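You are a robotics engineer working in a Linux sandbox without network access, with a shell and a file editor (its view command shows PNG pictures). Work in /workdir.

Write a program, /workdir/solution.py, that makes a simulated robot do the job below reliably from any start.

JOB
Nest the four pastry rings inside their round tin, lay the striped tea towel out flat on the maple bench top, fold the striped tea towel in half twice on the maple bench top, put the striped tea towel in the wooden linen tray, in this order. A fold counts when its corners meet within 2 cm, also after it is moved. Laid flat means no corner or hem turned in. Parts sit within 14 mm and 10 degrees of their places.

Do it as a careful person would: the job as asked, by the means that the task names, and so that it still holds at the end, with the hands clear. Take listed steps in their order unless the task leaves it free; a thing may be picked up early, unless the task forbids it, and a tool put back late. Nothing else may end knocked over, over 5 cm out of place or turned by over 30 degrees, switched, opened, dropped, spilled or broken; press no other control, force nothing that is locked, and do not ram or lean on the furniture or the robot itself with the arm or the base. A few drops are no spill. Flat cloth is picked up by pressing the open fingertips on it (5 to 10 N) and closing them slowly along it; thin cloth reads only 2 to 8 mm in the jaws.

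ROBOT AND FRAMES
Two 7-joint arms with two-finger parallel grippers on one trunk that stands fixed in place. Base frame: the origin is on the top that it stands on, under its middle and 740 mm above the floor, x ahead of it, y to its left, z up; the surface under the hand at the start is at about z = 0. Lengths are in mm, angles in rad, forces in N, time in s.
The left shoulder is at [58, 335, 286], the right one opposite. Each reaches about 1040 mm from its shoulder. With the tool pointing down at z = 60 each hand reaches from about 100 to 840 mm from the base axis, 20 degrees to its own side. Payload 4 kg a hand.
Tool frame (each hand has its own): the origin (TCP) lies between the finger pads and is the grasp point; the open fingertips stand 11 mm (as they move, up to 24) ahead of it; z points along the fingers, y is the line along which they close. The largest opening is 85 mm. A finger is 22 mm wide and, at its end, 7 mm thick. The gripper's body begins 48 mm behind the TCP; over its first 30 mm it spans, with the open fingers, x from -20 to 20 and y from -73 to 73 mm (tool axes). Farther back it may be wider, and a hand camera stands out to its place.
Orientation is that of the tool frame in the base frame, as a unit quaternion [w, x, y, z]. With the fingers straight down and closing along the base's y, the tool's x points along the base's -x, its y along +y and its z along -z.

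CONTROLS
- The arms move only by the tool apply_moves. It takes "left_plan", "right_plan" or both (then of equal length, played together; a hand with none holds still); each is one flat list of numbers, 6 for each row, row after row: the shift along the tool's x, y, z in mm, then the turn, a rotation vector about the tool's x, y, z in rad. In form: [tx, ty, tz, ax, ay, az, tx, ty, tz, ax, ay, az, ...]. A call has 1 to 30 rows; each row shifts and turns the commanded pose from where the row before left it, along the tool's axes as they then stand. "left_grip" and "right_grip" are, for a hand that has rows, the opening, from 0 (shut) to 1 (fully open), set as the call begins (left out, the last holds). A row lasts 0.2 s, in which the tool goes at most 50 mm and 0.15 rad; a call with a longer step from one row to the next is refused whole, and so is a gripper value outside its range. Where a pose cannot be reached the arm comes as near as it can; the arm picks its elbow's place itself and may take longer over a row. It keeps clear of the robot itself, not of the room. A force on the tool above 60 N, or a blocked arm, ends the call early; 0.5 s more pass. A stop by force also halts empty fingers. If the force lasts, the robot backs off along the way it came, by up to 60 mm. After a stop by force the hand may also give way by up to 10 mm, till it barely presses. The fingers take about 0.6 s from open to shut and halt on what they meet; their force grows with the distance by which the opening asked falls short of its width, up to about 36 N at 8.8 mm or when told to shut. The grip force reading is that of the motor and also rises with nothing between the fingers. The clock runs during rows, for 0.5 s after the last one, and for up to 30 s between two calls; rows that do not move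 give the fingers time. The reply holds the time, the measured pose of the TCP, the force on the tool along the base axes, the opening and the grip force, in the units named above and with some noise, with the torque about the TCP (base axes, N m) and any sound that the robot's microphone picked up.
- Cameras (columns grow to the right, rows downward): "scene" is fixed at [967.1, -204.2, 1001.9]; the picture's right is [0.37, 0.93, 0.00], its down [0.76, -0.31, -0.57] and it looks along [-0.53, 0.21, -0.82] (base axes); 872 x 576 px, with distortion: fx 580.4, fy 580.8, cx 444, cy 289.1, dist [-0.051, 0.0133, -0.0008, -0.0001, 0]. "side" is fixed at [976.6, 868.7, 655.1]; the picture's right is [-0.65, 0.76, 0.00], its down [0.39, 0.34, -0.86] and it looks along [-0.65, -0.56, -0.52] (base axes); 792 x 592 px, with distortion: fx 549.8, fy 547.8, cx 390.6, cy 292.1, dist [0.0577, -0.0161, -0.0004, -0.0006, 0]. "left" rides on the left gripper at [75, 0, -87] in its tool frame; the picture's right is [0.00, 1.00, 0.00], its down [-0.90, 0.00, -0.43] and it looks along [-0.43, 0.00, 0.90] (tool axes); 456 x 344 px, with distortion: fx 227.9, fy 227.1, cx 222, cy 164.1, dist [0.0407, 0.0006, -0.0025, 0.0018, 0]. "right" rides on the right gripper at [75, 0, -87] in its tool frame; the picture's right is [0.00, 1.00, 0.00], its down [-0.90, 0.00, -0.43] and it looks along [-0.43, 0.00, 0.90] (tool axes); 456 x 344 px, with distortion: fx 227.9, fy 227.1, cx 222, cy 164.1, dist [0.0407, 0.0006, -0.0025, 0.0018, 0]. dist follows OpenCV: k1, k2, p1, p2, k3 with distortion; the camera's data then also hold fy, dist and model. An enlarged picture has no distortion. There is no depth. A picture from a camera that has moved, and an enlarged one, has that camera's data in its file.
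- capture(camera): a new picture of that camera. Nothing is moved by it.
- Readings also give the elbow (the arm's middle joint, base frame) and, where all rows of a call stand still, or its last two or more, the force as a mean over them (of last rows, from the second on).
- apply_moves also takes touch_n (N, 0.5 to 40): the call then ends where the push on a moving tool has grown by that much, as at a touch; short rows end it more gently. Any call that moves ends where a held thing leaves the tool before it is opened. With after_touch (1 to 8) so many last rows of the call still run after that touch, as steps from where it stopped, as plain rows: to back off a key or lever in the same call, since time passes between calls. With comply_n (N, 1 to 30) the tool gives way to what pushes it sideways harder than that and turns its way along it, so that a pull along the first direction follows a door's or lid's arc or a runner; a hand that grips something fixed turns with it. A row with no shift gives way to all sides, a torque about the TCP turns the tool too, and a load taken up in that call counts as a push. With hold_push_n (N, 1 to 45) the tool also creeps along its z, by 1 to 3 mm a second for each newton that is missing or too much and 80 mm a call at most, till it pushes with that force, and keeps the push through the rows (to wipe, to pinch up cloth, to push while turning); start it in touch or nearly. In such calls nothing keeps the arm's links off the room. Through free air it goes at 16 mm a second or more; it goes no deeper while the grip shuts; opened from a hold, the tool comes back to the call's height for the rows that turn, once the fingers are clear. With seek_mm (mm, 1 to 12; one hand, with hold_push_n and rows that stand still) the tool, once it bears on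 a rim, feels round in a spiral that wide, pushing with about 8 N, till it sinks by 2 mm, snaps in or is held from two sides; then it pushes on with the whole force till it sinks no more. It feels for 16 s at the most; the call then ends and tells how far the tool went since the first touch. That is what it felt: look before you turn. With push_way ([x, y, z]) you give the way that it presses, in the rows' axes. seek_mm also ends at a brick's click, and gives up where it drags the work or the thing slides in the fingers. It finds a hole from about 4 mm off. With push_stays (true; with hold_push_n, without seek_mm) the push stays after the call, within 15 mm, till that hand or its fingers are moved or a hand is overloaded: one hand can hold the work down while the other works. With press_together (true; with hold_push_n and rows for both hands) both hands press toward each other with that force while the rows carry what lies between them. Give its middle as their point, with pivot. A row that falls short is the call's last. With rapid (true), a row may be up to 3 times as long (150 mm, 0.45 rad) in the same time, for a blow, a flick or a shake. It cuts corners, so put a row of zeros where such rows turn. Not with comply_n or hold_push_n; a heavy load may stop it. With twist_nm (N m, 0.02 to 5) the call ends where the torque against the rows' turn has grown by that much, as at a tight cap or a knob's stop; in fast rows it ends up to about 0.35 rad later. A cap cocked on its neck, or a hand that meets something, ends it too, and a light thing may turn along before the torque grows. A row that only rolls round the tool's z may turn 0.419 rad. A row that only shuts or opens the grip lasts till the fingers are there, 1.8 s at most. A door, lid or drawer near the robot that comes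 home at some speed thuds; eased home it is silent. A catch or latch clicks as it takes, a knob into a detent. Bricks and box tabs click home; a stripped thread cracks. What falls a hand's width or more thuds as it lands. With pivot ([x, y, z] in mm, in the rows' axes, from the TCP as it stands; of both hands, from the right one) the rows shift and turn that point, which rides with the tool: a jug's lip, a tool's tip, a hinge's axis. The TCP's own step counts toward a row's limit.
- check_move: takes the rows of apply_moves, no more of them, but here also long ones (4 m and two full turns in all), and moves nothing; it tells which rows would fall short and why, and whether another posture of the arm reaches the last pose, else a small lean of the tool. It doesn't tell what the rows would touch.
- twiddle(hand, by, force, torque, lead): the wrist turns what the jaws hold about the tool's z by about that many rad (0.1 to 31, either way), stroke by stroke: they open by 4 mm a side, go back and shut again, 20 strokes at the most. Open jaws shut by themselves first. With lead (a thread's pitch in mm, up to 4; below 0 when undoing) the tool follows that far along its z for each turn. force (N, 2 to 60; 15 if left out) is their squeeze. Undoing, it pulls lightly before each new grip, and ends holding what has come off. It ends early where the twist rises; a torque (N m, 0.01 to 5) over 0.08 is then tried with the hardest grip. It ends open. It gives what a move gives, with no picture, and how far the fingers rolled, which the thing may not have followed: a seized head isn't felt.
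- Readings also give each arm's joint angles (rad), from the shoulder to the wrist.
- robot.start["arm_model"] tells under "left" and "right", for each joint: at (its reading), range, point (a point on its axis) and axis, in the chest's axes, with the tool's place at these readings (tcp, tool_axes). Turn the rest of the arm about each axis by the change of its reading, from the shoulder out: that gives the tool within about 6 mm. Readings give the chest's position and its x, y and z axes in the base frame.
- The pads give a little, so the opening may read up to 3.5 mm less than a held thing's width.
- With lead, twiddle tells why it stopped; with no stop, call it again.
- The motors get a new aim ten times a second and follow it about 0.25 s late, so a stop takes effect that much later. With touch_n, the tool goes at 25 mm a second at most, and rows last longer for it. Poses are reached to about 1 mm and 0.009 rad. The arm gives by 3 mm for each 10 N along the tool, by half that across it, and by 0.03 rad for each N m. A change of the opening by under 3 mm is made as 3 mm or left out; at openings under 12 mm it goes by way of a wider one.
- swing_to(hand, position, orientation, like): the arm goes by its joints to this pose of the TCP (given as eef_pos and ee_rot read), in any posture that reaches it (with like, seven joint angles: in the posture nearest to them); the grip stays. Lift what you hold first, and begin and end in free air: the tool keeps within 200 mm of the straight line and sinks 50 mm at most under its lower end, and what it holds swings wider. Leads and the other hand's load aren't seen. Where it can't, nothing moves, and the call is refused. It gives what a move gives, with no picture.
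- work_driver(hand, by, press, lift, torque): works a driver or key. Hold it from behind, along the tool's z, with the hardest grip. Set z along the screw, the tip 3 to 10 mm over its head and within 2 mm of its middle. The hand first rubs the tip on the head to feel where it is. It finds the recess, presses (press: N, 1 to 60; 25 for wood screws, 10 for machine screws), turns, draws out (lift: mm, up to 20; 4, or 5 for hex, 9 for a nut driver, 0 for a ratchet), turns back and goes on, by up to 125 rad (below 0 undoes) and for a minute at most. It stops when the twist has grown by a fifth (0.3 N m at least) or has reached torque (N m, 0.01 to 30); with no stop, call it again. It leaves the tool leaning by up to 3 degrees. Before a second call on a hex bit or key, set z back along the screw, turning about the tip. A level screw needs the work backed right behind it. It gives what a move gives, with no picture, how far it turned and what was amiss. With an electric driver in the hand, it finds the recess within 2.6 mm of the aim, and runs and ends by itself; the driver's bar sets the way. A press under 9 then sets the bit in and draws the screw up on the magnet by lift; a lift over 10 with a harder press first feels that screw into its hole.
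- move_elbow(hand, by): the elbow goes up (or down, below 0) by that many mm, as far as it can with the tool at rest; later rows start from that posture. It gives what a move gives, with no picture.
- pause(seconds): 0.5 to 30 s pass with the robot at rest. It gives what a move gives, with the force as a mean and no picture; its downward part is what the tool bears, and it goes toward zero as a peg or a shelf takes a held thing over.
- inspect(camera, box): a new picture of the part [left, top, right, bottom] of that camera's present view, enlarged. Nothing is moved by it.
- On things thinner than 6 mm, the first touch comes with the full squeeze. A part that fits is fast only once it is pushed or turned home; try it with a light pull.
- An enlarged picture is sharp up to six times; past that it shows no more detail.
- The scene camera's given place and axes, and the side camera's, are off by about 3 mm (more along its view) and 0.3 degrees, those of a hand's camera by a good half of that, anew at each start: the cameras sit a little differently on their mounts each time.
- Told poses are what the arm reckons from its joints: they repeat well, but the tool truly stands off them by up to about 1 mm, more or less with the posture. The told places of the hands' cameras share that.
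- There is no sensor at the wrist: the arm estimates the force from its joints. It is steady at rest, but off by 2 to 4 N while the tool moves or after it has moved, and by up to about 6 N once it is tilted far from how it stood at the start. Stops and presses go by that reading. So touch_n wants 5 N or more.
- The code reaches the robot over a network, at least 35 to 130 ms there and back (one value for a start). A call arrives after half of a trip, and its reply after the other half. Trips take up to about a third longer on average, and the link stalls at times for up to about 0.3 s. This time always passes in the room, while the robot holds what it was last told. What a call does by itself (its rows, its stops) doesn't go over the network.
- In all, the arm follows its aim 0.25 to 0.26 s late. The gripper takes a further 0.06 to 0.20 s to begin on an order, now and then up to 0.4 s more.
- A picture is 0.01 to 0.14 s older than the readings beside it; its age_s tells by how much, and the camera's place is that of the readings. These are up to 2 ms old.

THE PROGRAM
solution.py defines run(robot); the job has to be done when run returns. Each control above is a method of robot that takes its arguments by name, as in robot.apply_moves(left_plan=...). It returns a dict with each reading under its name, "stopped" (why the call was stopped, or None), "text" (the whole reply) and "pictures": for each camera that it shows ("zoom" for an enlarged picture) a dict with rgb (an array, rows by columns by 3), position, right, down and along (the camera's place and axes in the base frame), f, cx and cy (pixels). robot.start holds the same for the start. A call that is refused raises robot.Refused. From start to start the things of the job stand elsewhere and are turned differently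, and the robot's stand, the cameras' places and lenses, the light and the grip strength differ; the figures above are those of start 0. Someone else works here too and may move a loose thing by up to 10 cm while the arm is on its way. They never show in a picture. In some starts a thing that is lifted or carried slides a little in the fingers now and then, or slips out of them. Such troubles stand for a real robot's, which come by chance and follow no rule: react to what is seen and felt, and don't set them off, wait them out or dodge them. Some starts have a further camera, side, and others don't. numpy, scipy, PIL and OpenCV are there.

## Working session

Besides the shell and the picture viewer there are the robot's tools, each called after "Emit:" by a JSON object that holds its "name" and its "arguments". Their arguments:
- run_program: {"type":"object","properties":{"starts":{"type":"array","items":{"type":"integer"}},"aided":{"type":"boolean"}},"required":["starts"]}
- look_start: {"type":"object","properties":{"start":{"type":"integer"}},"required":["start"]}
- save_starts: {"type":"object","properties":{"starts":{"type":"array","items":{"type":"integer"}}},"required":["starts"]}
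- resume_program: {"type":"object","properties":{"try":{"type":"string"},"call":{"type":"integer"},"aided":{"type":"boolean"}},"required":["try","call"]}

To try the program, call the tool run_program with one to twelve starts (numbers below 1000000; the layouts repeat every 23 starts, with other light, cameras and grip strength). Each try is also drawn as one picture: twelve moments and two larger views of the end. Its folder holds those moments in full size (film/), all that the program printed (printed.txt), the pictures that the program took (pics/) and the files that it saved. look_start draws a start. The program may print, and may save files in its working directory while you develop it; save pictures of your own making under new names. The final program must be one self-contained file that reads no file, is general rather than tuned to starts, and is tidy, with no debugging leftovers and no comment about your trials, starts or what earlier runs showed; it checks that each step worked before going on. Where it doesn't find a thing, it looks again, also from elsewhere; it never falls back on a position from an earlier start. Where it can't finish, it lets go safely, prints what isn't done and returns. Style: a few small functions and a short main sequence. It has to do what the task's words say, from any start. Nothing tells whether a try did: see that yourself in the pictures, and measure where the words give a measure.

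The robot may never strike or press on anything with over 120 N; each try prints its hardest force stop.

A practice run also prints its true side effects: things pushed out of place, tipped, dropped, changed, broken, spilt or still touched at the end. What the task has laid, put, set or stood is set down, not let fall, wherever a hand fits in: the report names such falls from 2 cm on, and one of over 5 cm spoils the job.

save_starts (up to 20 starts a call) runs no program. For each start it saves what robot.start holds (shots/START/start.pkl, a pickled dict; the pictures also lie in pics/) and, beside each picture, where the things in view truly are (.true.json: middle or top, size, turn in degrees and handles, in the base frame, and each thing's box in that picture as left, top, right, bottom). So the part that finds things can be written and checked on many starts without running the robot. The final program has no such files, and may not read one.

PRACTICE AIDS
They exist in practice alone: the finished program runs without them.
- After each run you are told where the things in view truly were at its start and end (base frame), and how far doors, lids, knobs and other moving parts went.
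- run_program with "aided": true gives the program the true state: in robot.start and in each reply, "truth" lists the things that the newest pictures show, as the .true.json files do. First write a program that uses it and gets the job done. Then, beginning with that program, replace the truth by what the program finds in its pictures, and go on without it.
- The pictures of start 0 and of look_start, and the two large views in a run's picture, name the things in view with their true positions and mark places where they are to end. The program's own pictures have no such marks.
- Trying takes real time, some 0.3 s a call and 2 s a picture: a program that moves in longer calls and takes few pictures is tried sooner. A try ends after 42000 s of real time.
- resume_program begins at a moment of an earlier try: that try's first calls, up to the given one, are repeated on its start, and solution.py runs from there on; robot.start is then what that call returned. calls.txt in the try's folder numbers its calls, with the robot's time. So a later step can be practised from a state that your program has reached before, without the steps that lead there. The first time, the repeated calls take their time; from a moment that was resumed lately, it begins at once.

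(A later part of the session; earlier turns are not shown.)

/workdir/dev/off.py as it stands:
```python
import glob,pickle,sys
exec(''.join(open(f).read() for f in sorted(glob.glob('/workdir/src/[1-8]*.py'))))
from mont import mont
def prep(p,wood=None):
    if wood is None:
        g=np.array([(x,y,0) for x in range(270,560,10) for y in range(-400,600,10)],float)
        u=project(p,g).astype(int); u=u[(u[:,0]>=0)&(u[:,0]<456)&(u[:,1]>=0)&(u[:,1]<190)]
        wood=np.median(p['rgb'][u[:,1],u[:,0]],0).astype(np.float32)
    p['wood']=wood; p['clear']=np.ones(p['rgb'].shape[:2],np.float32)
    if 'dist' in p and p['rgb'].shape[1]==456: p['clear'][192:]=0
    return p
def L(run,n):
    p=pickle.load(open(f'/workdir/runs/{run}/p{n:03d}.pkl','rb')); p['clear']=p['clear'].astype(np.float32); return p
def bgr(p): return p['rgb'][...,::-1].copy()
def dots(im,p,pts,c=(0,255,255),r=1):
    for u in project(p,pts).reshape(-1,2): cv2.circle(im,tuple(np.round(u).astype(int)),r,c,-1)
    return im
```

```bash
cd /workdir; for s in 0 1 3 8 9; do echo "=== $s"; grep -E "STAGE|PINCH|PRINT|Trouble|out of reach|short|! |> (take|lay|draw|fold|put)|< stretch|gap" runs/019_start$s/log.txt | sed -n '1,200p' | grep -v "^ " | cut -c1-260 | awk '/STAGE rings/{p=1} p||/gap/' | head -50; done
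```

```text
=== 0
[6|9] gap {tilt:0.50,back:0,one:0}
[117|136] STAGE rings
[131|156] STAGE room 110.71
[133|159] > take_diagonal  [,arr(312, 787),arr(483, 2)] 110.71
[143|177] PINCH l5>2.7/14
[157|201] PINCH r9>2.7/36
[157|201] > take_long_hem  110.71
[159|210] < stretch 477.17
[177|240] PINCH r9>1.9/14
[177|240] > lay_inward  110.71
[179|244] < stretch 354.13
[197|281] PINCH l9>2.4/11 r5>3.2/16
[197|281] > lay_outward  110.71
[199|286] < stretch 401.18
[206|299] > draw_into_place  [[[576.5, 351.3], [316.0, 352.8], [315.8, -117.4], [576.5, -117.5]],[[446.2, 354.4], [312.5, 117.7], [446.2, -117.5], [576.5, 116.9]],[0.7, 1.3, 3.9, 1.5]] 110.71
[222|330] PINCH l7>2.4/31 r9>2.7/18
[222|330] > lay_outward  110.71
[224|335] < stretch 410.09
[231|348] > draw_into_place  [[[576.5, 347.5], [310.6, 343.4], [317.5, -126.5], [576.5, -120.7]],[[443.5, 347.5], [312.5, 108.4], [447.0, -124.8], [576.5, 113.4]],[0.0, 1.9, 2.9, 0.2]] 110.71
[247|375] PINCH l8>2.4/29 r8>2.4/23
[247|375] > lay_outward  110.71
[249|382] < stretch 414.99
[256|396] > draw_into_place  [[[576.5, 347.5], [315.5, 345.0], [317.6, -125.0], [576.5, -121.5]],[[446.0, 348.4], [315.5, 110.0], [447.1, -124.0], [576.5, 113.0]],[0.0, 0.5, 1.8, 0.5]] 110.71
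[276|430] PINCH l5>0.0/29 r9>2.7/36
[286|446] PINCH l9>2.4/17
[286|446] > lay_outward  110.71
[288|452] < stretch 403.04
[295|468] > draw_into_place  [[[576.5, 347.4], [371.1, 369.2], [322.8, -98.5], [576.5, -121.6]],[[473.9, 359.7], [343.9, 135.7], [449.7, -109.7], [576.5, 112.9]],[0.1, 2.6, 3.3, 0.4]] 110.71
[298|478]    mv l[281, 283, 24] F[4, -2, 2] w40.8/1.2 r[278, -59, 24] F[1, 3, 3] w40.0/0.5 16 left hand out of reach, approached as far as the arm can: row 15 (row 15: joint 4 at its end (1 is at the shoulder); short by 2.0 mm and 0.0 rad) stops so far: 1, the
[311|497] PINCH l8>2.4/26 r8>2.4/36
[311|497] > lay_outward  110.71
[313|502] < stretch 400.02
[317|513] PRINT the towel would not lie flat
[320|518] > draw_into_place  [[[576.5, 354.8], [359.1, 369.4], [330.7, -98.9], [576.5, -113.7]],[[467.9, 364.1], [342.1, 135.4], [453.6, -107.0], [576.5, 120.5]],[0.2, 3.0, 1.5, 0.7]] 110.71
[336|549] PINCH l8>1.9/19 r8>2.7/24
[336|549] > lay_outward  110.71
[338|556] < stretch 411.99
[345|571] > draw_into_place  [[[576.5, 348.8], [332.8, 358.0], [313.7, -111.2], [576.5, -117.6]],[[454.7, 355.4], [319.3, 123.6], [445.1, -115.5], [576.5, 115.6]],[1.3, 2.2, 2.2, 0.1]] 110.71
[361|604] PINCH l10>2.4/10 r8>2.7/26
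[361|604] > lay_outward  110.71
[363|610] < stretch 412.74
[370|623] > draw_into_place  [[[576.5, 352.1], [341.1, 364.5], [331.6, -105.8], [576.5, -108.5]],[[459.0, 360.9], [330.7, 129.4], [454.0, -108.5], [576.5, 121.8]],[0.1, 2.9, 1.9, 0.0]] 110.71
[386|657] PINCH l9>2.4/16 r9>2.4/17
[386|657] > lay_outward  110.71
[388|662] < stretch 400.22
[395|677] > draw_into_place  [[[576.5, 349.8], [339.2, 358.0], [326.8, -110.4], [576.5, -119.7]],[[457.9, 356.4], [330.4, 123.9], [451.7, -114.5], [576.5, 115.0]],[0.7, 3.3, 2.0, 0.7]] 110.71
[401|692] STAGE flat
[401|692] > fold  [[[576.5, 344.6], [246.5, 349.0], [244.0, -123.7], [576.5, -125.0]],[[411.5, 348.1], [246.5, 112.6], [410.2, -123.5], [576.5, 109.8]],[0.1, 2.1, 2.0, 7.5]] 3 [16,16] 235.00 [403.0, 80.0] [0.0, 1.0]
[415|734] PINCH l10>2.7/16 r12>2.7/14
=== 1
[6|9] gap {tilt:0.50,back:0,one:1}
[117|137] STAGE rings
[130|158] STAGE room 151.96
[132|161] > take_diagonal  [,arr(312, 787),arr(463, 2)] 151.96
[142|174] PINCH l7>2.4/34
[156|201] PINCH r10>3.2/18
[156|201] > take_long_hem  151.96
[158|206] < stretch 382.01
[179|237] PINCH r6>0.0/32
[189|254] PINCH r10>2.4/10
[189|254] > lay_inward  151.96
[191|257] < stretch 350.99
[209|288] PINCH l6>2.0/39 r6>2.4/39
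[209|288] > lay_outward  151.96
[211|294] < stretch 407.20
[218|306] > draw_into_place  [[[576.5, 381.9], [313.3, 382.6], [313.0, -81.9], [576.5, -84.0]],[[444.9, 385.0], [311.0, 150.4], [444.8, -85.0], [576.5, 148.9]],[0.1, 2.3, 3.1, 0.5]] 151.96
[221|314]    mv l[283, 324, 24] F[3, -1, 4] w40.7/0.4 r[279, -22, 26] F[-2, -2, 1] w40.5/0.0 10 left hand out of reach, approached as far as the arm can: row 9 (row 9: joint 4 at its end (1 is at the shoulder); short by 3.0 mm and 0.0 rad)
[234|335] PINCH l6>2.0/39 r7>2.4/30
[234|335] > lay_outward  151.96
[236|341] < stretch 404.94
[243|354] > take_diagonal  [,arr(312, 787),arr(899, 2)] 151.96
[253|372] PINCH l6>2.4/39
[268|399] PINCH r8>2.8/29
[268|399] > take_long_hem  151.96
[270|407] < stretch 475.21
[278|419] !  take_long_hem the towel's flaps lie the wrong way round
[278|419] PRINT the towel's flaps lie the wrong way round
[279|422]    mv l[424, 158, 83] F[3, 0, 0] w2.4/38.5 10 left hand out of reach, approached as far as the arm can: row 9 (row 9: the arm would meet the other arm; short by 8.0 mm and 0.0 rad)
<run_path>.Trouble: the towel's flaps lie the wrong way round
<run_path>.Trouble: the left hand did not get to its goal
=== 3
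[6|9] gap {tilt:0.50,back:0,one:0}
[117|144] STAGE rings
[129|161] STAGE room 27.41
[131|164] > take_diagonal  [,arr(312, 787),arr(486, 2)] 27.41
[141|178] PINCH l6>2.4/39
[155|199] PINCH r10>3.6/24
[155|199] > take_long_hem  27.41
[157|205] < stretch 343.67
[165|217] !  take_long_hem the towel's flaps lie the wrong way round
[165|217] PRINT the towel's flaps lie the wrong way round
[166|221]    mv l[426, 34, 84] F[-1, -2, -1] w2.4/38.6 8 left hand out of reach, approached as far as the arm can: row 7 (row 7: the arm would meet the other arm; short by 8.0 mm and 0.0 rad)
<run_path>.Trouble: the towel's flaps lie the wrong way round
<run_path>.Trouble: the left hand did not get to its goal
=== 8
[6|8] gap {tilt:0.50,back:0,one:0}
[134|153] STAGE rings
[147|170] STAGE room 49.55
[149|173] > take_diagonal  [,arr(312, 787),arr(465, 2)] 49.55
[159|186] PINCH l8>2.8/31
[173|206] PINCH r8>3.2/30
[173|206] > take_long_hem  49.55
[175|214] < stretch 416.57
[193|238] PINCH r8>1.6/25
[193|238] > lay_inward  49.55
[195|242] < stretch 364.33
[213|271] PINCH l6>1.6/42 r8>2.4/33
[213|271] > lay_outward  49.55
[215|276] < stretch 404.77
[222|288] > draw_into_place  [[[576.5, 282.5], [309.5, 279.2], [314.3, -188.0], [576.5, -186.5]],[[443.0, 283.6], [310.3, 45.6], [445.4, -187.6], [576.5, 48.0]],[0.5, 7.8, 4.1, 1.5]] 49.55
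[225|296]    mv l[274, 222, 24] F[3, 0, 3] w40.4/0.5 r[271, -124, 25] F[0, 0, 0] w40.4/0.0 10 left hand out of reach, approached as far as the arm can: row 10 (row 10: joint 4 at its end (1 is at the shoulder); short by 2.0 mm and 0.0 rad)
[238|318] PINCH l9>2.8/19 r8>2.4/26
[238|318] > lay_outward  49.55
[240|323] < stretch 380.61
[247|335] > draw_into_place  [[[576.5, 283.1], [313.7, 255.2], [371.3, -209.9], [576.5, -183.1]],[[445.0, 270.3], [339.5, 22.3], [474.0, -197.3], [576.5, 50.0]],[0.1, 7.3, 3.6, 0.4]] 49.55
[250|344]    mv l[272, 222, 24] F[1, -2, 4] w40.8/0.6 r[271, -123, 24] F[1, 0, 6] w40.4/0.7 16 left hand out of reach, approached as far as the arm can: row 16 (row 16: joint 4 at its end (1 is at the shoulder); short by 1.0 mm and 0.0 rad)
[263|366] PINCH l10>2.4/16 r8>2.0/23
[263|366] > lay_outward  49.55
[265|371] < stretch 405.22
[272|383] > draw_into_place  [[[576.5, 284.3], [332.7, 265.4], [361.2, -200.1], [576.5, -183.0]],[[454.5, 276.4], [345.7, 32.6], [468.8, -191.0], [576.5, 50.6]],[2.8, 13.5, 3.8, 0.5]] 49.55
[275|392]    mv l[273, 222, 24] F[2, 1, 4] w40.4/0.3 r[271, -123, 23] F[1, -2, 3] w40.0/0.0 15 left hand out of reach, approached as far as the arm can: row 15 (row 15: joint 4 at its end (1 is at the shoulder); short by 1.0 mm and 0.0 rad)
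[288|413] PINCH l9>2.0/19 r7>3.2/42
[288|413] > lay_outward  49.55
[290|419] < stretch 418.70
[297|433] > draw_into_place  [[[576.5, 269.7], [298.0, 234.2], [363.0, -233.8], [576.5, -201.1]],[[437.1, 253.0], [328.4, -0.1], [469.6, -216.4], [576.5, 34.3]],[0.2, 14.1, 4.2, 0.4]] 49.55
[300|441]    mv l[272, 221, 24] F[3, -1, 4] w40.4/0.2 r[270, -123, 24] F[1, -1, 6] w40.0/0.1 15 left hand out of reach, approached as far as the arm can: row 15 (row 15: joint 4 at its end (1 is at the shoulder); short by 1.0 mm and 0.0 rad)
[313|462] PINCH l9>2.0/19 r8>2.4/26
[313|462] > lay_outward  49.55
[315|467] < stretch 392.96
[319|477] PRINT the towel would not lie flat
[322|481] > draw_into_place  [[[576.5, 285.5], [331.7, 273.1], [361.8, -201.9], [576.5, -184.6]],[[454.2, 278.5], [344.9, 35.5], [469.0, -191.9], [576.5, 50.4]],[1.0, 15.5, 4.7, 0.4]] 49.55
[342|521] PINCH l7>0.0/10 r8>2.4/42
[352|538] PINCH l9>2.4/16
[352|538] > lay_outward  49.55
[354|543] < stretch 396.98
[361|556] > take_diagonal  [,arr(312, 787),arr(872, 2)] 49.55
[371|576] PINCH l9>2.0/19
[377|592]    mv r[351, -39, 162] F[0, -1, 2] w56.4/0.0 6 right hand out of reach, approached as far as the arm can: row 2 (row 2: joint 1 at its end (1 is at the shoulder); short by 12.0 mm and 0.035 rad)
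[377|592] !  take_diagonal the right hand did not get to its goal
[377|592] PRINT the right hand did not get to its goal
[382|601] > take_diagonal  [,arr(312, 787),arr(542, 2)] 49.55
[392|622] PINCH l10>2.4/17
[398|638]    mv r[391, -33, 186] F[-2, 0, 2] w56.4/0.0 6 right hand out of reach, approached as far as the arm can: row 1 (row 1: joint 1 at its end (1 is at the shoulder); short by 11.0 mm and 0.0 rad)
[398|638] !  take_diagonal the right hand did not get to its goal
[398|638] PRINT the right hand did not get to its goal
=== 9
[6|8] gap {tilt:0.50,back:0,one:0}
[117|136] STAGE rings
[130|154] STAGE room 20.34
[132|158] > take_diagonal  [,arr(312, 787),arr(475, 2)] 20.34
[142|172] PINCH l5>2.6/20
[156|196] PINCH r7>3.8/33
[156|196] > take_long_hem  20.34
[158|202] < stretch 384.87
[176|232] PINCH r8>1.3/16
[176|232] > lay_inward  20.34
[178|236] < stretch 376.48
[181|244] !  lay_inward stopped in row 4 (right hand): the held thing left the tool; the commanded pose is now the measured one
[181|244] PRINT stopped in row 4 (right hand): the held thing left the tool; the commanded pose is now the measured one
[182|246]    mv l[410, 32, 83] F[0, 0, 1] w2.6/20.1 9 left hand out of reach, approached as far as the arm can: row 8 (row 8: the arm would meet the other arm; short by 16.0 mm and 0.035 rad)
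<run_path>.Trouble: stopped in row 4 (right hand): the held thing left the tool; the commanded pose is now the measured one
<run_path>.Trouble: the left hand did not get to its goal
```

```bash
cd /workdir; for s in 10 12 13 16 17; do echo "=== $s"; grep -E "STAGE|PINCH|PRINT|out of reach|> (take|lay|draw|fold|put)|< stretch" runs/019_start$s/log.txt | grep -v "^ " | sed -E 's/\[\[\[576.5.*\]\],\[\[/ /; s/\[,arr.*//' | cut -c1-170 | awk '/STAGE rings/{p=1} p' | head -24; done; cat dev/tm.py; tail -5 runs/019_start0/log.txt | cut -c1-300; grep -n "stopped" runs/019_start8/log.txt | grep -v "as much" | cut -c1-300 | head; grep -n "stopped" runs/019_start0/log.txt | grep -v "as much" | cut -c1-300 | head
```

```text
=== 10
[131|149] STAGE rings
[135|154] STAGE room 135.18
[137|157] > take_diagonal  
[147|170] PINCH l7>2.5/25
[161|191] PINCH r9>3.5/25
[161|191] > take_long_hem  135.18
[163|197] < stretch 413.77
[181|221] PINCH r9>2.5/16
[181|221] > lay_inward  135.18
[183|225] < stretch 367.26
[201|260] PINCH l10>2.0/12 r8>2.8/24
[201|260] > lay_outward  135.18
[203|265] < stretch 397.06
[207|274]    mv l[602, 336, 102] F[-2, 0, 0] w40.0/0.1 r[602, -66, 92] F[0, 0, 0] w40.0/0.1 3 right hand out of reach, approached as far as the arm can: row 3 (row 3: joi
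[210|278] > draw_into_place   445.2, 364.0], [314.7, 126.1], [447.2, -107.0], [576.5, 130.3]],[0.0, 2.0, 5.9, 0.6]] 135.18
[213|288]    mv l[279, 306, 25] F[1, -1, 1] w40.8/0.1 r[272, -36, 24] F[4, 0, 3] w40.0/0.2 10 left hand out of reach, approached as far as the arm can: row 10 (row 10: jo
[226|306] PINCH l6>2.0/26 r8>2.8/17
[226|306] > lay_outward  135.18
[228|312] < stretch 403.16
[235|325] > draw_into_place   472.6, 383.9], [345.9, 160.2], [451.2, -87.4], [576.5, 138.1]],[2.4, 2.2, 5.9, 0.3]] 135.18
[238|334]    mv l[278, 308, 25] F[0, 0, 1] w40.5/0.2 r[273, -36, 24] F[2, 3, 4] w40.0/0.9 16 left hand out of reach, approached as far as the arm can: row 16 (row 16: joi
[255|358] PINCH l7>0.0/17 r7>2.8/26
[267|376] PINCH l11>2.5/18
[267|376] > lay_outward  135.18
=== 12
[117|134] STAGE rings
[122|140] STAGE room 125.50
[124|144] > take_diagonal  
[134|157] PINCH l6>2.3/20
[148|180] PINCH r8>3.6/18
[148|180] > take_long_hem  125.50
[150|188] < stretch 432.16
[158|200] PRINT the towel's flaps lie the wrong way round
[159|204]    mv l[424, 134, 84] F[1, 0, 0] w2.3/20.8 9 left hand out of reach, approached as far as the arm can: row 8 (row 8: the arm would meet the other arm; short by 
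=== 13
[117|141] STAGE rings
[122|147] STAGE room 140.51
[124|150] > take_diagonal  
[134|163] PINCH l8>2.5/24
[148|186] PINCH r12>3.2/28
[148|186] > take_long_hem  140.51
[150|195] < stretch 428.78
[168|225] PINCH r10>2.2/11
[168|225] > lay_inward  140.51
[170|229] < stretch 366.36
[188|265] PINCH l10>2.5/10 r9>2.5/13
[188|265] > lay_outward  140.51
[189|267]    mv l[421, 318, 354] F[-1, 0, 1] w2.5/9.3 r[429, -39, 321] F[1, 1, -1] w2.5/13.3 7 right hand out of reach, approached as far as the arm can: row 7 (row 7: jo
[189|267] PRINT the right hand did not get to its goal
[190|268]    mv l[416, 300, 354] F[1, 0, 0] w2.5/9.7 r[429, -38, 321] F[1, 0, 0] w2.5/12.7 11 right hand out of reach, approached as far as the arm can: row 1 (row 1: joi
=== 16
[134|148] STAGE rings
[147|166] STAGE room 156.72
[149|168] > take_diagonal  
[159|181] PINCH l7>2.4/21
[173|203] PINCH r10>3.2/13
[173|203] > take_long_hem  156.72
[175|210] < stretch 351.61
[183|222] PRINT the towel's flaps lie the wrong way round
[184|226]    mv l[425, 163, 84] F[2, 1, -1] w2.4/21.2 8 left hand out of reach, approached as far as the arm can: row 7 (row 7: the arm would meet the other arm; short by
=== 17
[149|185] STAGE rings
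[154|191] STAGE room 26.95
[156|195] > take_diagonal  
[166|210] PINCH l6>2.3/24
[180|233] PINCH r9>2.7/16
[180|233] > take_long_hem  26.95
[182|240] < stretch 483.35
[200|265] PINCH r8>1.9/18
[200|265] > lay_inward  26.95
[202|269] < stretch 363.59
[222|308] PINCH l9>2.3/12 r10>2.7/9
[222|308] > lay_outward  26.95
[224|314] < stretch 417.43
[231|326] > draw_into_place   449.2, 274.7], [315.5, 39.7], [447.0, -195.5], [576.5, 37.6]],[0.3, 4.3, 3.5, 0.0]] 26.95
[247|358] PINCH l10>2.3/8 r7>2.3/22
[247|358] > lay_outward  26.95
[249|364] < stretch 410.20
[256|379] > draw_into_place   450.7, 263.5], [329.4, 25.9], [453.5, -208.1], [576.5, 29.2]],[0.0, 5.2, 5.4, 0.5]] 26.95
[272|409] PINCH l9>2.3/24 r9>2.3/12
[272|409] > lay_outward  26.95
[274|415] < stretch 420.46
[281|428] > take_diagonal  
[291|445] PINCH l8>1.9/18
[306|473] PINCH r11>3.4/24
"""montage of logged pictures: tm.py out cols width run:n,n,n run:n ..."""
import sys,os; sys.path.insert(0,'/workdir/dev')
from off import *
def towel_truth(p):
    for o in p.get('truth') or []:
        if 'own_corners' in o: return np.array(o['own_corners'])
def show(run,n,w,mark=True):
    p=L(run,n); im=bgr(p); s=w/im.shape[1]
    im=cv2.resize(im,None,fx=s,fy=s,interpolation=cv2.INTER_AREA)
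    c=towel_truth(p)
    if c is not None and mark:
        for i,u in enumerate(project(p,c)*s):
            u=tuple(np.clip(u,-999,2999).astype(int).tolist()); cv2.circle(im,u,2,(0,0,255),-1); cv2.putText(im,str(i),(u[0]+4,u[1]-4),0,0.45,(0,0,255),1)
    cv2.putText(im,f"{run.split('start')[1]}:{n}",(3,14),0,0.5,(0,255,255),1)
    return im
if __name__=='__main__':
    out,cols,w=sys.argv[1],int(sys.argv[2]),int(sys.argv[3]); ims=[]
    for a in sys.argv[4:]:
        run,ns=a.split(':')
        if ns in('scene','left','right','all'):
            ns=[int(f[1:-4]) for f in sorted(os.listdir('/workdir/runs/'+run)) if f.endswith('.pkl') and int(f[1:-4])>5 and ns in('all',L(run,int(f[1:-4]))['camera'])]
        else: ns=[int(n) for n in ns.split(',')]
        ims+=[show(run,n,w) for n in ns]
    mont(ims,cols,'/workdir/v/'+out+'.png')
    t = _truth('tea towel'); return np.array(t['own_corners']), t
                                             ~^^^^^^^^^^^^^^^
TypeError: 'NoneType' object is not subscriptable

[418|739] real 5800.37
57:[48|53]    mv l[422, 450, 86] F[0, 1, -1] w33.5/0.1 4 stopped in row 4 (left hand): the held thing left the tool; the commanded pose is now the measured one
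58:[48|53] !  lower_into_tin stopped in row 4 (left hand): the held thing left the tool; the commanded pose is now the measured one
59:[48|53] !  nest_ring stopped in row 4 (left hand): the held thing left the tool; the commanded pose is now the measured one
60:[48|53] PRINT Trying again: stopped in row 4 (left hand): the held thing left the tool; the commanded pose is now the measured one
492:[399|643]    mv l[420, 51, 176] F[0, 2, -1] w2.4/17.4 14 stops so far: 1, the hardest at 103 N stopped in row 12 (left hand): the force on the tool passed its limit at 103 N (the readings are from after the stop); the commanded pose is now the measured one
534:    raise Trouble(stopped)
535:<run_path>.Trouble: stopped in row 12 (left hand): the force on the tool passed its limit at 103 N (the readings are from after the stop); the commanded pose is now the measured one
291:[234|357]    mv l[270, 294, 24] F[0, 0, 4] w40.8/0.7 r[276, -60, 24] F[-1, 1, 0] w40.5/0.1 10 stops so far: 1, the hardest at 71 N stopped in row 10 (left hand): the force on the tool passed its limit at 71 N (the readings are from after the stop); the commanded pose is now the measured one
```

```bash
cd /workdir; for s in 0 1 3 8 10 12 13 16 17; do echo -n "$s: "; ls runs/019_start$s | grep pkl | tr -d 'p.kl' | awk '$1>118' | tr '\n' ' '; echo; done; sed -n 283,292p runs/019_start0/log.txt | cut -c1-200; sed -n 486,492p runs/019_start8/log.txt | cut -c1-200
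```

```text
0: 120 122 131 133 147 167 187 206 212 231 237 256 262 295 301 320 326 345 351 370 376 395 401 418 
1: 120 122 130 132 146 165 199 218 224 243 258 278 
3: 119 121 129 131 145 165 
8: 119 130 132 134 137 139 147 149 163 183 203 222 228 247 253 272 278 297 303 322 328 361 376 382 397 
10: 127 129 131 133 135 137 151 171 191 210 216 235 241 
12: 120 122 124 138 158 
13: 120 122 124 138 158 178 
16: 119 130 132 134 137 139 147 149 163 183 
17: 119 121 123 125 127 133 134 145 147 149 152 154 156 170 190 210 231 237 256 262 281 296 316 
[227|343]    mv l[602, 315, 32] F[0, 1, 0] w40.5/0.1 r[602, -96, 31] F[0, 0, 0] w40.5/0.2 1
[228|344]    mv l[601, 315, 102] F[1, 0, 0] w40.5/0.0 r[602, -95, 101] F[1, 0, -1] w40.5/0.2 3
[229|345]    mv l[602, 315, 120] F[-1, 0, 0] w40.5/0.1 r[602, -96, 120] F[2, 1, -1] w40.5/0.0 1
[230|348]    mv l[416, 111, 384] F[-1, 1, -1] w85.3/0.2 r[299, -438, 400] F[1, 1, -1] w40.5/0.0 13
[231|348] SEEN ? TypeError("'NoneType' object is not subscriptable")
[231|348] > draw_into_place  [[[576.5, 347.5], [310.6, 343.4], [317.5, -126.5], [576.5, -120.7]],[[443.5, 347.5], [312.5, 108.4], [447.0, -124.8], [576.5, 113.4]],[0.0, 1.9, 2.9, 0.2]] 110.71
[232|352]    mv l[342, 273, 34] F[0, 0, 1] w40.5/0.0 r[348, -57, 35] F[1, 1, 0] w40.5/0.2 13
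[233|354]    mv l[342, 273, 28] F[1, 0, 0] w40.5/0.1 r[348, -56, 27] F[0, 0, 0] w40.5/0.1 6
[234|357]    mv l[270, 294, 24] F[0, 0, 4] w40.8/0.7 r[276, -60, 24] F[-1, 1, 0] w40.5/0.1 10 stops so far: 1, the hardest at 71 N stopped in row 10 (left hand): the force on the tool passed its limit
[235|358]    mv l[270, 295, 119] F[0, 0, -1] w39.7/0.0 r[276, -61, 119] F[0, 1, 0] w40.5/0.2 2 stops so far: 1, the hardest at 71 N
[395|634]    mv l[389, 261, 240] F[1, 1, 0] w2.4/16.7 12
[396|636]    mv r[392, -61, 208] F[-3, -1, 1] w85.2/0.0 11
[397|636] SEEN ? TypeError("'NoneType' object is not subscriptable")
[398|638]    mv r[391, -33, 186] F[-2, 0, 2] w56.4/0.0 6 right hand out of reach, approached as far as the arm can: row 1 (row 1: joint 1 at its end (1 is at the shoulder); short by 11.0 mm and 0.0 ra
[398|638] !  take_diagonal the right hand did not get to its goal
[398|638] PRINT the right hand did not get to its goal
[399|643]    mv l[420, 51, 176] F[0, 2, -1] w2.4/17.4 14 stops so far: 1, the hardest at 103 N stopped in row 12 (left hand): the force on the tool passed its limit at 103 N (the readings are from aft
```

```bash
cd /workdir; python3 dev/tm.py a 4 440 019_start0:133,147,167,187,206,212,231,237,256,262,295,301,320,326,401,418
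```

```text
(no output)
```

View /workdir/v/a.png

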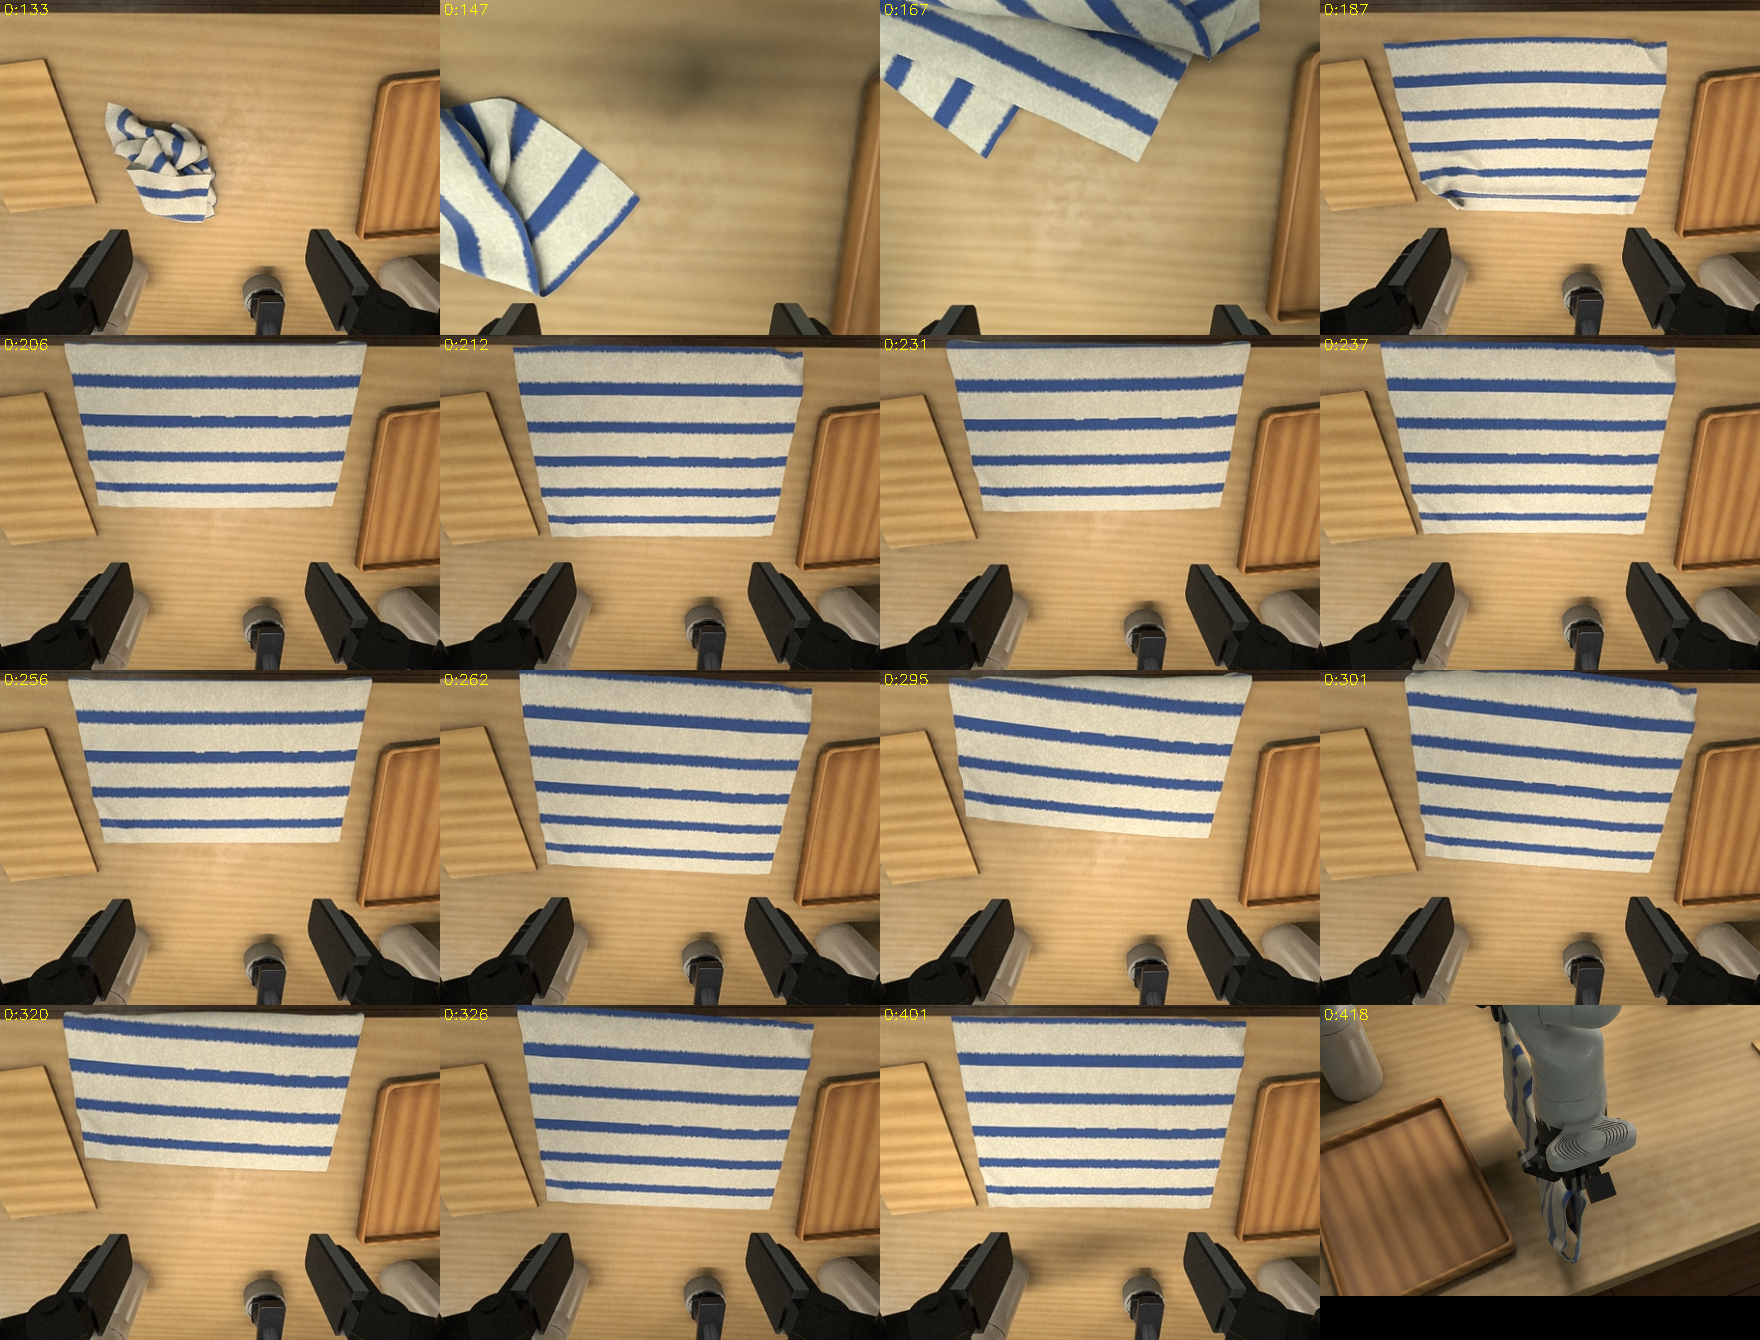

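```bash
cd /workdir; python3 dev/tm.py a 5 370 019_start1:132,146,165,199,218,224,243,258,278 019_start3:131,145,165 019_start12:124,138,158 019_start16:149,163,183 019_start13:124,138,158,178 019_start10:151,171,191
```

```text
(no output)
```

View /workdir/v/a.png

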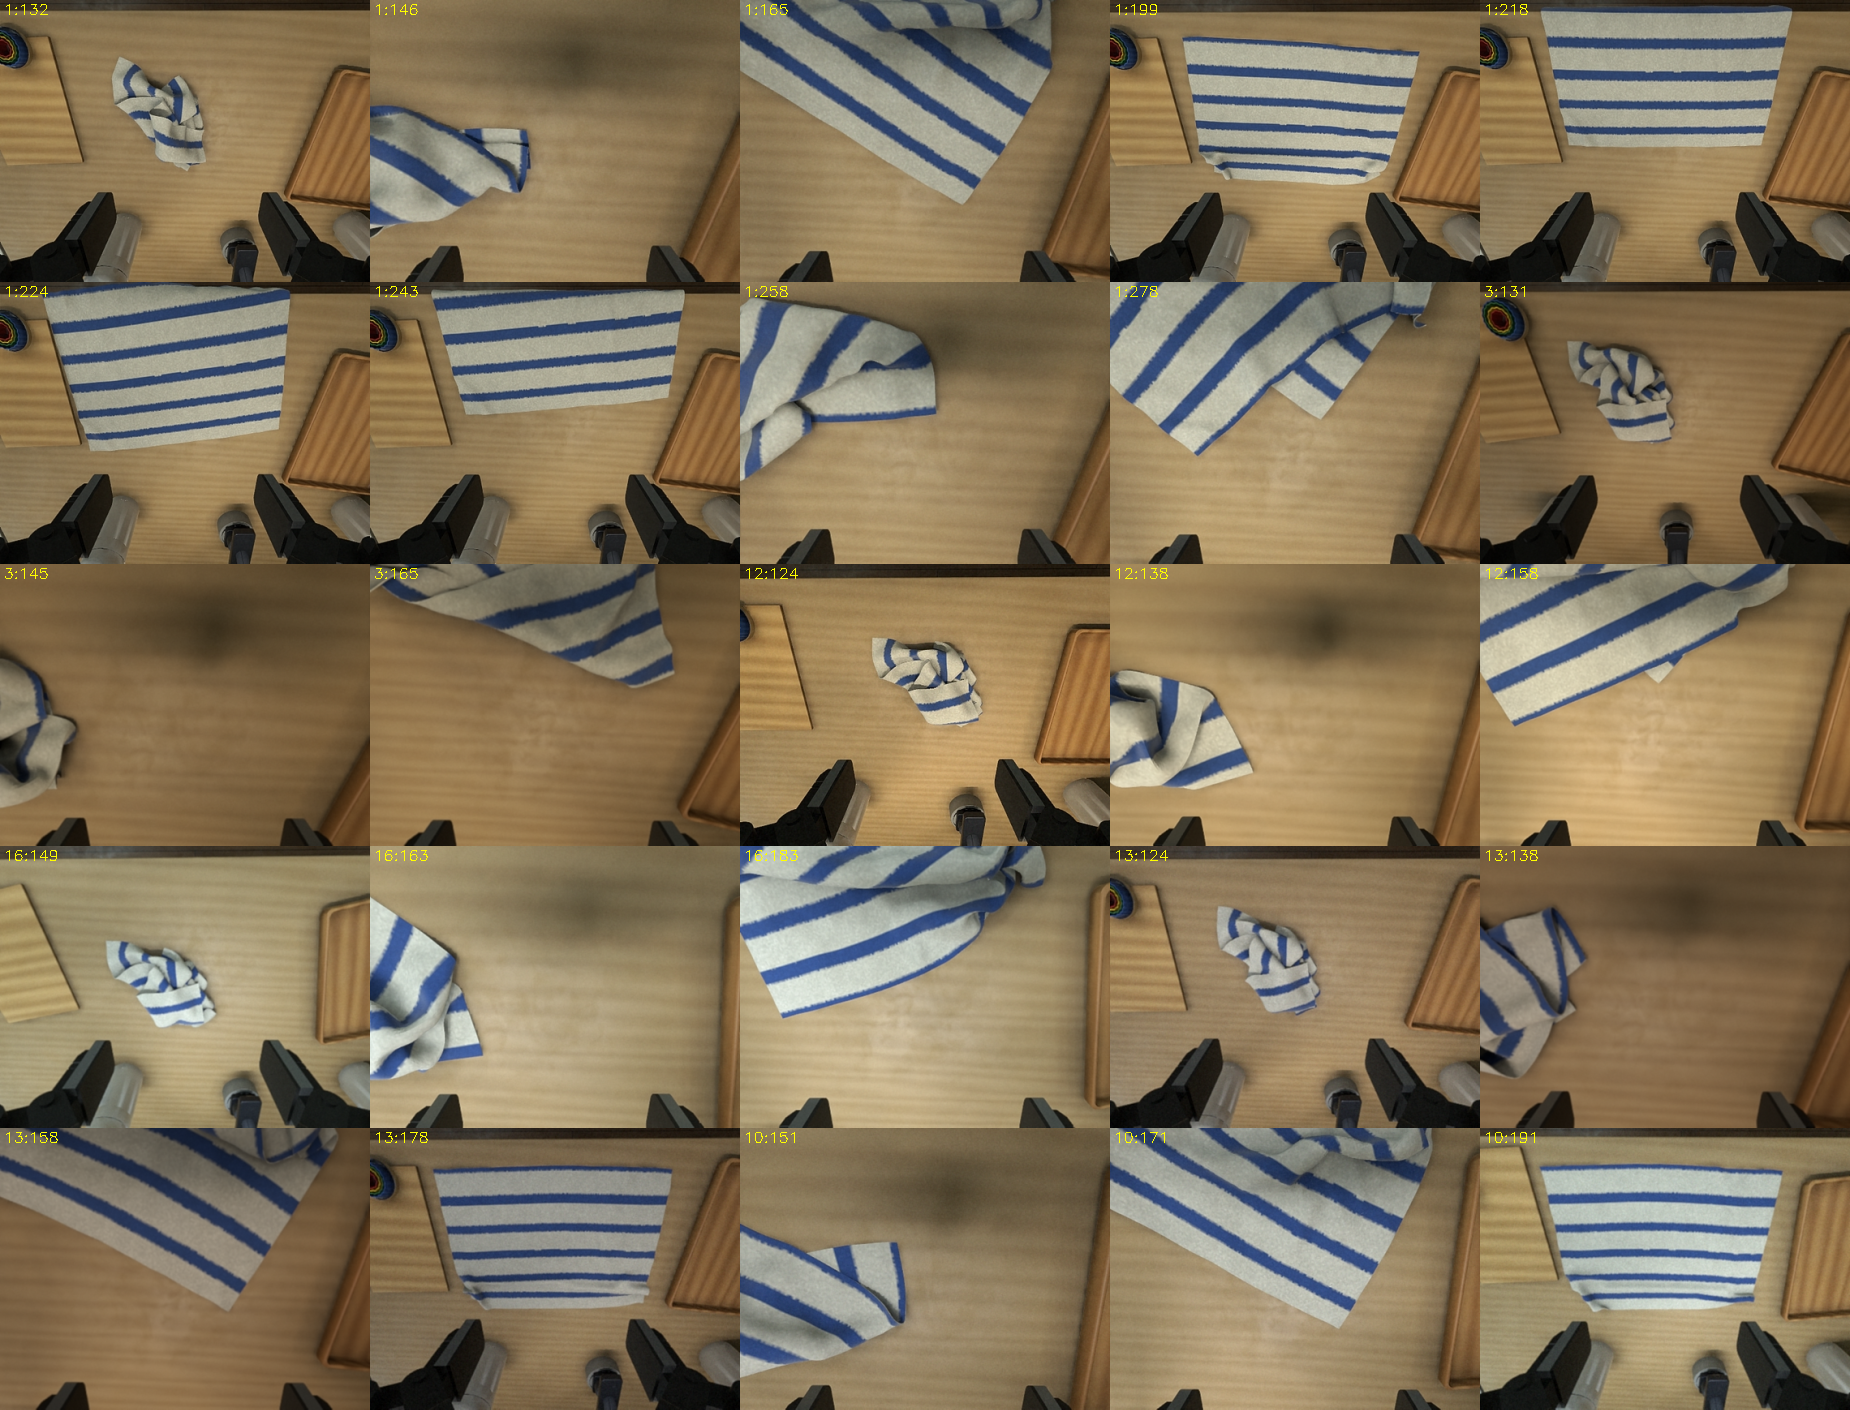

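```bash
cd /workdir; sed -n 60,146p dev/p5.py; grep -v "   mv" runs/018_start5/log.txt | cut -c1-260 | tail -60
```

```text
    else:
        both(bot, [(235, 340, -1)], half, y, rest=3)
        both(bot, [(255, 290, -1), (420, 150, -1), (520, 50, -1), (560, LOW + 3, -1)], half, y, step=35)
    release(bot, HANDS); bot.park(HANDS)
    c = T(bot, 'laid'); overhead(bot, 'left', c.mean(0), 440, 290); bot.park(['left']); return c
def edge_pair(c, way):
    pair = min(([0, 1], [2, 3]), key=lambda p: way * c[p, 0].mean()); return sorted(pair, key=lambda i: -c[i, 1])
def open_up(bot, y):
    c = T(bot, 'heap'); cen = np.array([o for o in _S['truth'] if 'tea towel' in o['name'] and 'centre' in o][0]['centre'])
    d = unit((cen - c[3])[:2])
    pinch(bot, {'left': (c[3, :2] + INSET * d, d)})
    D = (0, -1)
    bot.move('left', hold_pose('left', (420, y + 50), D, 350), hold_pose('left', (410, y - 130), D, 575), rest=3)
    bot.move('left', hold_pose('left', (400, y + 30), D, 420), hold_pose('left', (390, y + 210), D, 240), rest=1)
    c = T(bot, 'tail')
    overhead(bot, 'right', c[1], 260, 110)
    d = unit((np.array([390, y + 210]) - c[1, :2]))
    pinch(bot, {'right': (c[1, :2] + 32 * d, d)})
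    half = stretch(bot, 330, y - 20, 330, 0, 500)
    both(bot, [(240, 330, 0)], half, y - 20, rest=4)
    T(bot, 'diag')
    both(bot, [(280, 260, 0), (430, 140, 0), (540, 70, 0)], half, y - 20, step=35)
    bot.move('right', hold_pose('right', (540, y - 10 - half), (0, 1), 55)); release(bot, ['right'])
    c = T(bot, 'released')
    overhead(bot, 'right', c[2] + [40, 0, 0], 320, 170)
    d = bis(c, 2)
    pinch(bot, {'right': (c[2, :2] + INSET * d, d)})
def fold1(bot, c):
    l, r = edge_pair(c, -1); ways, sweep = {}, {}
    pinch(bot, {h: (c[i, :2] + INSET * bis(c, i), bis(c, i)) for h, i in (('left', l), ('right', r))})
    for h, i in (('left', l), ('right', r)):
        j = 3 - i; a = c[i, :2] + INSET * bis(c, i); b = c[j, :2] + (INSET + 8) * bis(c, j)
        d0 = bis(c, i); d1 = -bis(c, j) if V['yaw'] else d0; b = b + 6 * (c[i ^ 1] - c[i])[:2] / 450 * 0
        ways[h] = [hold_pose(h, a + (b - a) * t, unit(d0 * (1 - t) + d1 * t), z) for t, z in ((.2, 85), (.5, 125), (.8, 85), (1, 45), (1, 31))]
        sweep[h] = -25 * bis(c, j)
    bot.follow(ways, step=25); T(bot, 'fold1held')
    release(bot, HANDS, sweep if V['sweep'] else None); bot.park(HANDS)
    c = T(bot, 'fold1'); overhead(bot, 'left', c.mean(0) + [70, 0, 0], 400, 270); bot.park(['left']); return c
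def fold2(bot, c):
    L, R = c[c[:, 1] > c[:, 1].mean(), :2].mean(0), c[c[:, 1] < c[:, 1].mean(), :2].mean(0)
    d = unit(L - R); n = -across(d); a = R + 72 * n + 34 * d; b = L + 72 * n - 44 * d
    pinch(bot, {'right': (a, d)}, z=27)
    bot.move('right', *[hold_pose('right', a + (b - a) * t, d, z) for t, z in ((.2, 110), (.5, 180), (.8, 110), (1, 50), (1, 35))], step=25); T(bot, 'fold2held')
    release(bot, ['right'], {'right': 25 * d} if V['sweep'] else None); bot.park(['right'])
    c = T(bot, 'fold2'); overhead(bot, 'left', c.mean(0) + [70, -110, 0], 300, 170); return c
def tp(hand, at, yaw, z):
    out = np.asarray(at, float)[:2] - SHOULDERS[hand][:2]
    return Pose(at_height(at, z), leaning(-reach_lean(norm(out), z) * at_height(across(unit(out)), 0), easy_yaw(hand, np.asarray(at, float), yaw, 2 * np.pi)))
def pin(bot, spots, opening, force, mode, thick=1):
    z = tip_length(opening) + thick + 1.5
    go(bot, {h: [tp(h, *s, 80), tp(h, *s, z)] for h, s in spots.items()}, grips={h: opening for h in spots})
    still(bot, spots, 4, hold_push_n=force)
    if mode == 'slow': still(bot, spots, 2, 0, hold_push_n=force); w = [bot.opening(h) for h in spots]; still(bot, spots, 1, max(w) + 4)
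    elif mode == 'steps':
        for g in np.linspace(opening, 9, int(opening / 8))[1:]: still(bot, spots, 1, g, hold_push_n=force)
        w = [bot.opening(h) for h in spots]
    else: still(bot, spots, 2, 9, hold_push_n=force); w = [bot.opening(h) for h in spots]
    go(bot, {h: [shifted(bot.pose(h), 3 * UP)] for h in spots}); still(bot, spots, 1, 0)
    go(bot, {h: [shifted(bot.pose(h), 25 * UP)] for h in spots})
    log('PINCH', opening, force, mode, *w, '>', *[f"{bot.opening(h)}/{bot.readings[h + '_grasp_force']:.0f}" for h in spots])
    return [h for h in spots if bot.opening(h) < 0.8]
def _run(robot):
    bot = Bot(robot); c = T(bot, 'begin'); k = int(c[0, 1]) % 4; log('gap', {'k': k})
    y = c[:, 1].mean(); bot.park(HANDS)
    # drag inward with pressed fingers
    sp = {h: ((315, y + SIDE[h] * 150), -np.pi) for h in HANDS}
    go(bot, {h: [tp(h, *s, 80), tp(h, *s, 26)] for h, s in sp.items()}, grips={h: 40 for h in sp}); still(bot, sp, 3, hold_push_n=4)
    bot.send(bot.route({h: [shifted(bot.pose(h), [-28, 0, 0])] for h in sp}, 8), hold_push_n=4); bot.rise(HANDS, 100); bot.park(HANDS)
    c = T(bot, 'wiped'); y = (c[0, 1] + c[1, 1]) / 2; far = (c[0, 0] + c[1, 0]) / 2 + 3
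    sp = {'left': ((far - 14, y), -np.pi), 'right': ((far - 315 + 16, y), -np.pi)}
    todo = dict(sp)
    for o in (56, 64, 70):
        todo = {h: sp[h] for h in pin(bot, todo, o, 7, 'slow' if k % 2 else 'steps')}
        if not todo: break
    def path(keys, step=30, rest=0): go(bot, {h: [tp(h, (s[0][0], y + dy), s[1], z) for dy, z in keys] for h, s in sp.items()}, step, rest)
    path([(0, 200), (150, 300)], rest=4); T(bot, 'hang1')
    path([(120, 240), (0, 110), (-70, 50), (-100, 30)]); release(bot, HANDS); bot.park(HANDS)
    c = T(bot, 'fold1'); overhead(bot, 'left', c.mean(0) - [0, 110, 0], 360, 230); bot.park(['left'])
    tests = [(56, 7, 'slow'), (56, 10, 'steps'), (70, 7, 'steps'), (56, 5, 'fast'), (70, 10, 'slow'), (44, 14, 'steps')]
    for o, f, m in tests[k:] + tests[:k]:
        i = 0 if (o, f, m) in tests[::2] else 3
        s = 1 if i == 3 else -1
        pair = [j for j in range(4) if (c[j, 0] < c[:, 0].mean()) == (i == 3)]
        at = np.array([(max if s > 0 else min)(c[pair, 0]) + s * (o / 2 + 22), c[pair, 1].min() - 15])
        pin(bot, {'left': (at, -np.pi / 2)}, o, f, m, 3)
        go(bot, {'left': [tp('left', at, -np.pi / 2, 85)]}); c = T(bot, 'lifted'); log('PINCH', 'z', c[pair, 2]); bot.look('left', ball(bot.pose('left').at - 30 * UP, 90))
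        go(bot, {'left': [tp('left', at + [s * 10, 0], -np.pi / 2, 29)]}, 20); bot.grip({'left': o}); bot.rise(['left'], 90); c = T(bot, 'back')
[2|0] TRUTH begin [[598,288,7],[591,-177,0],[278,-174,3],[294,263,2]] 0.95 23.00
[2|0] gap {k:0}
[10|106] TRUTH wiped [[573,288,9],[571,-174,1],[247,-174,3],[271,274,2]] 0.96 22.00
[21|128] PINCH 56 7 steps 9.20 7.30 > 2.8/12 3.1/23
[23|134] TRUTH hang1 [[574,225,68],[565,219,62],[240,204,70],[256,211,74]] 0.07 293.00
[28|145] TRUTH fold1 [[579,163,14],[568,170,6],[238,159,1],[253,163,3]] 0.50 25.00
[39|166] PINCH 56 7 slow 11.50 > 12.0/26
[41|167] TRUTH lifted [[521,174,38],[554,174,8],[257,173,1],[282,180,1]] 0.46 77.00
[41|167] PINCH z [38.0, 8.0]
[46|170] TRUTH back [[553,175,14],[560,172,7],[258,174,1],[291,186,1]] 0.47 27.00
[57|186] PINCH 56 10 steps 12.00 > 3.6/30
[59|186] TRUTH lifted [[553,190,10],[559,189,7],[345,186,1],[319,184,34]] 0.42 83.00
[59|186] PINCH z [1.0, 34.0]
[64|191] TRUTH back [[553,192,10],[558,191,7],[308,197,1],[292,182,1]] 0.43 40.00
[76|205] PINCH 70 7 steps 5.90 > 3.6/30
[78|206] TRUTH lifted [[520,184,39],[504,186,11],[294,209,1],[311,224,11]] 0.40 96.00
[78|206] PINCH z [39.0, 11.0]
[83|211] TRUTH back [[529,198,5],[512,163,1],[294,209,1],[311,224,12]] 0.42 47.00
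[89|219] PINCH 56 5 fast 9.50 > 3.6/30
[91|220] TRUTH lifted [[554,203,7],[516,179,1],[352,223,1],[340,216,32]] 0.39 80.00
[91|220] PINCH z [1.0, 32.0]
[96|225] TRUTH back [[555,203,7],[517,180,1],[333,227,2],[315,220,5]] 0.41 39.00
[103|236] PINCH 70 10 slow 3.90 > 3.9/29
[105|237] TRUTH lifted [[476,218,3],[460,187,1],[303,241,6],[354,260,1]] 0.36 97.00
[105|237] PINCH z [3.0, 1.0]
[110|242] TRUTH back [[521,231,4],[464,185,1],[303,241,5],[355,258,1]] 0.39 49.00
[119|253] PINCH 44 14 steps 5.90 > 2.5/30
[121|254] TRUTH lifted [[524,233,4],[464,186,1],[309,246,3],[396,248,16]] 0.37 76.00
[121|254] PINCH z [3.0, 16.0]
[126|257] TRUTH back [[525,233,4],[465,186,1],[305,245,4],[347,245,13]] 0.38 44.00
[126|257] real 1430.64
```

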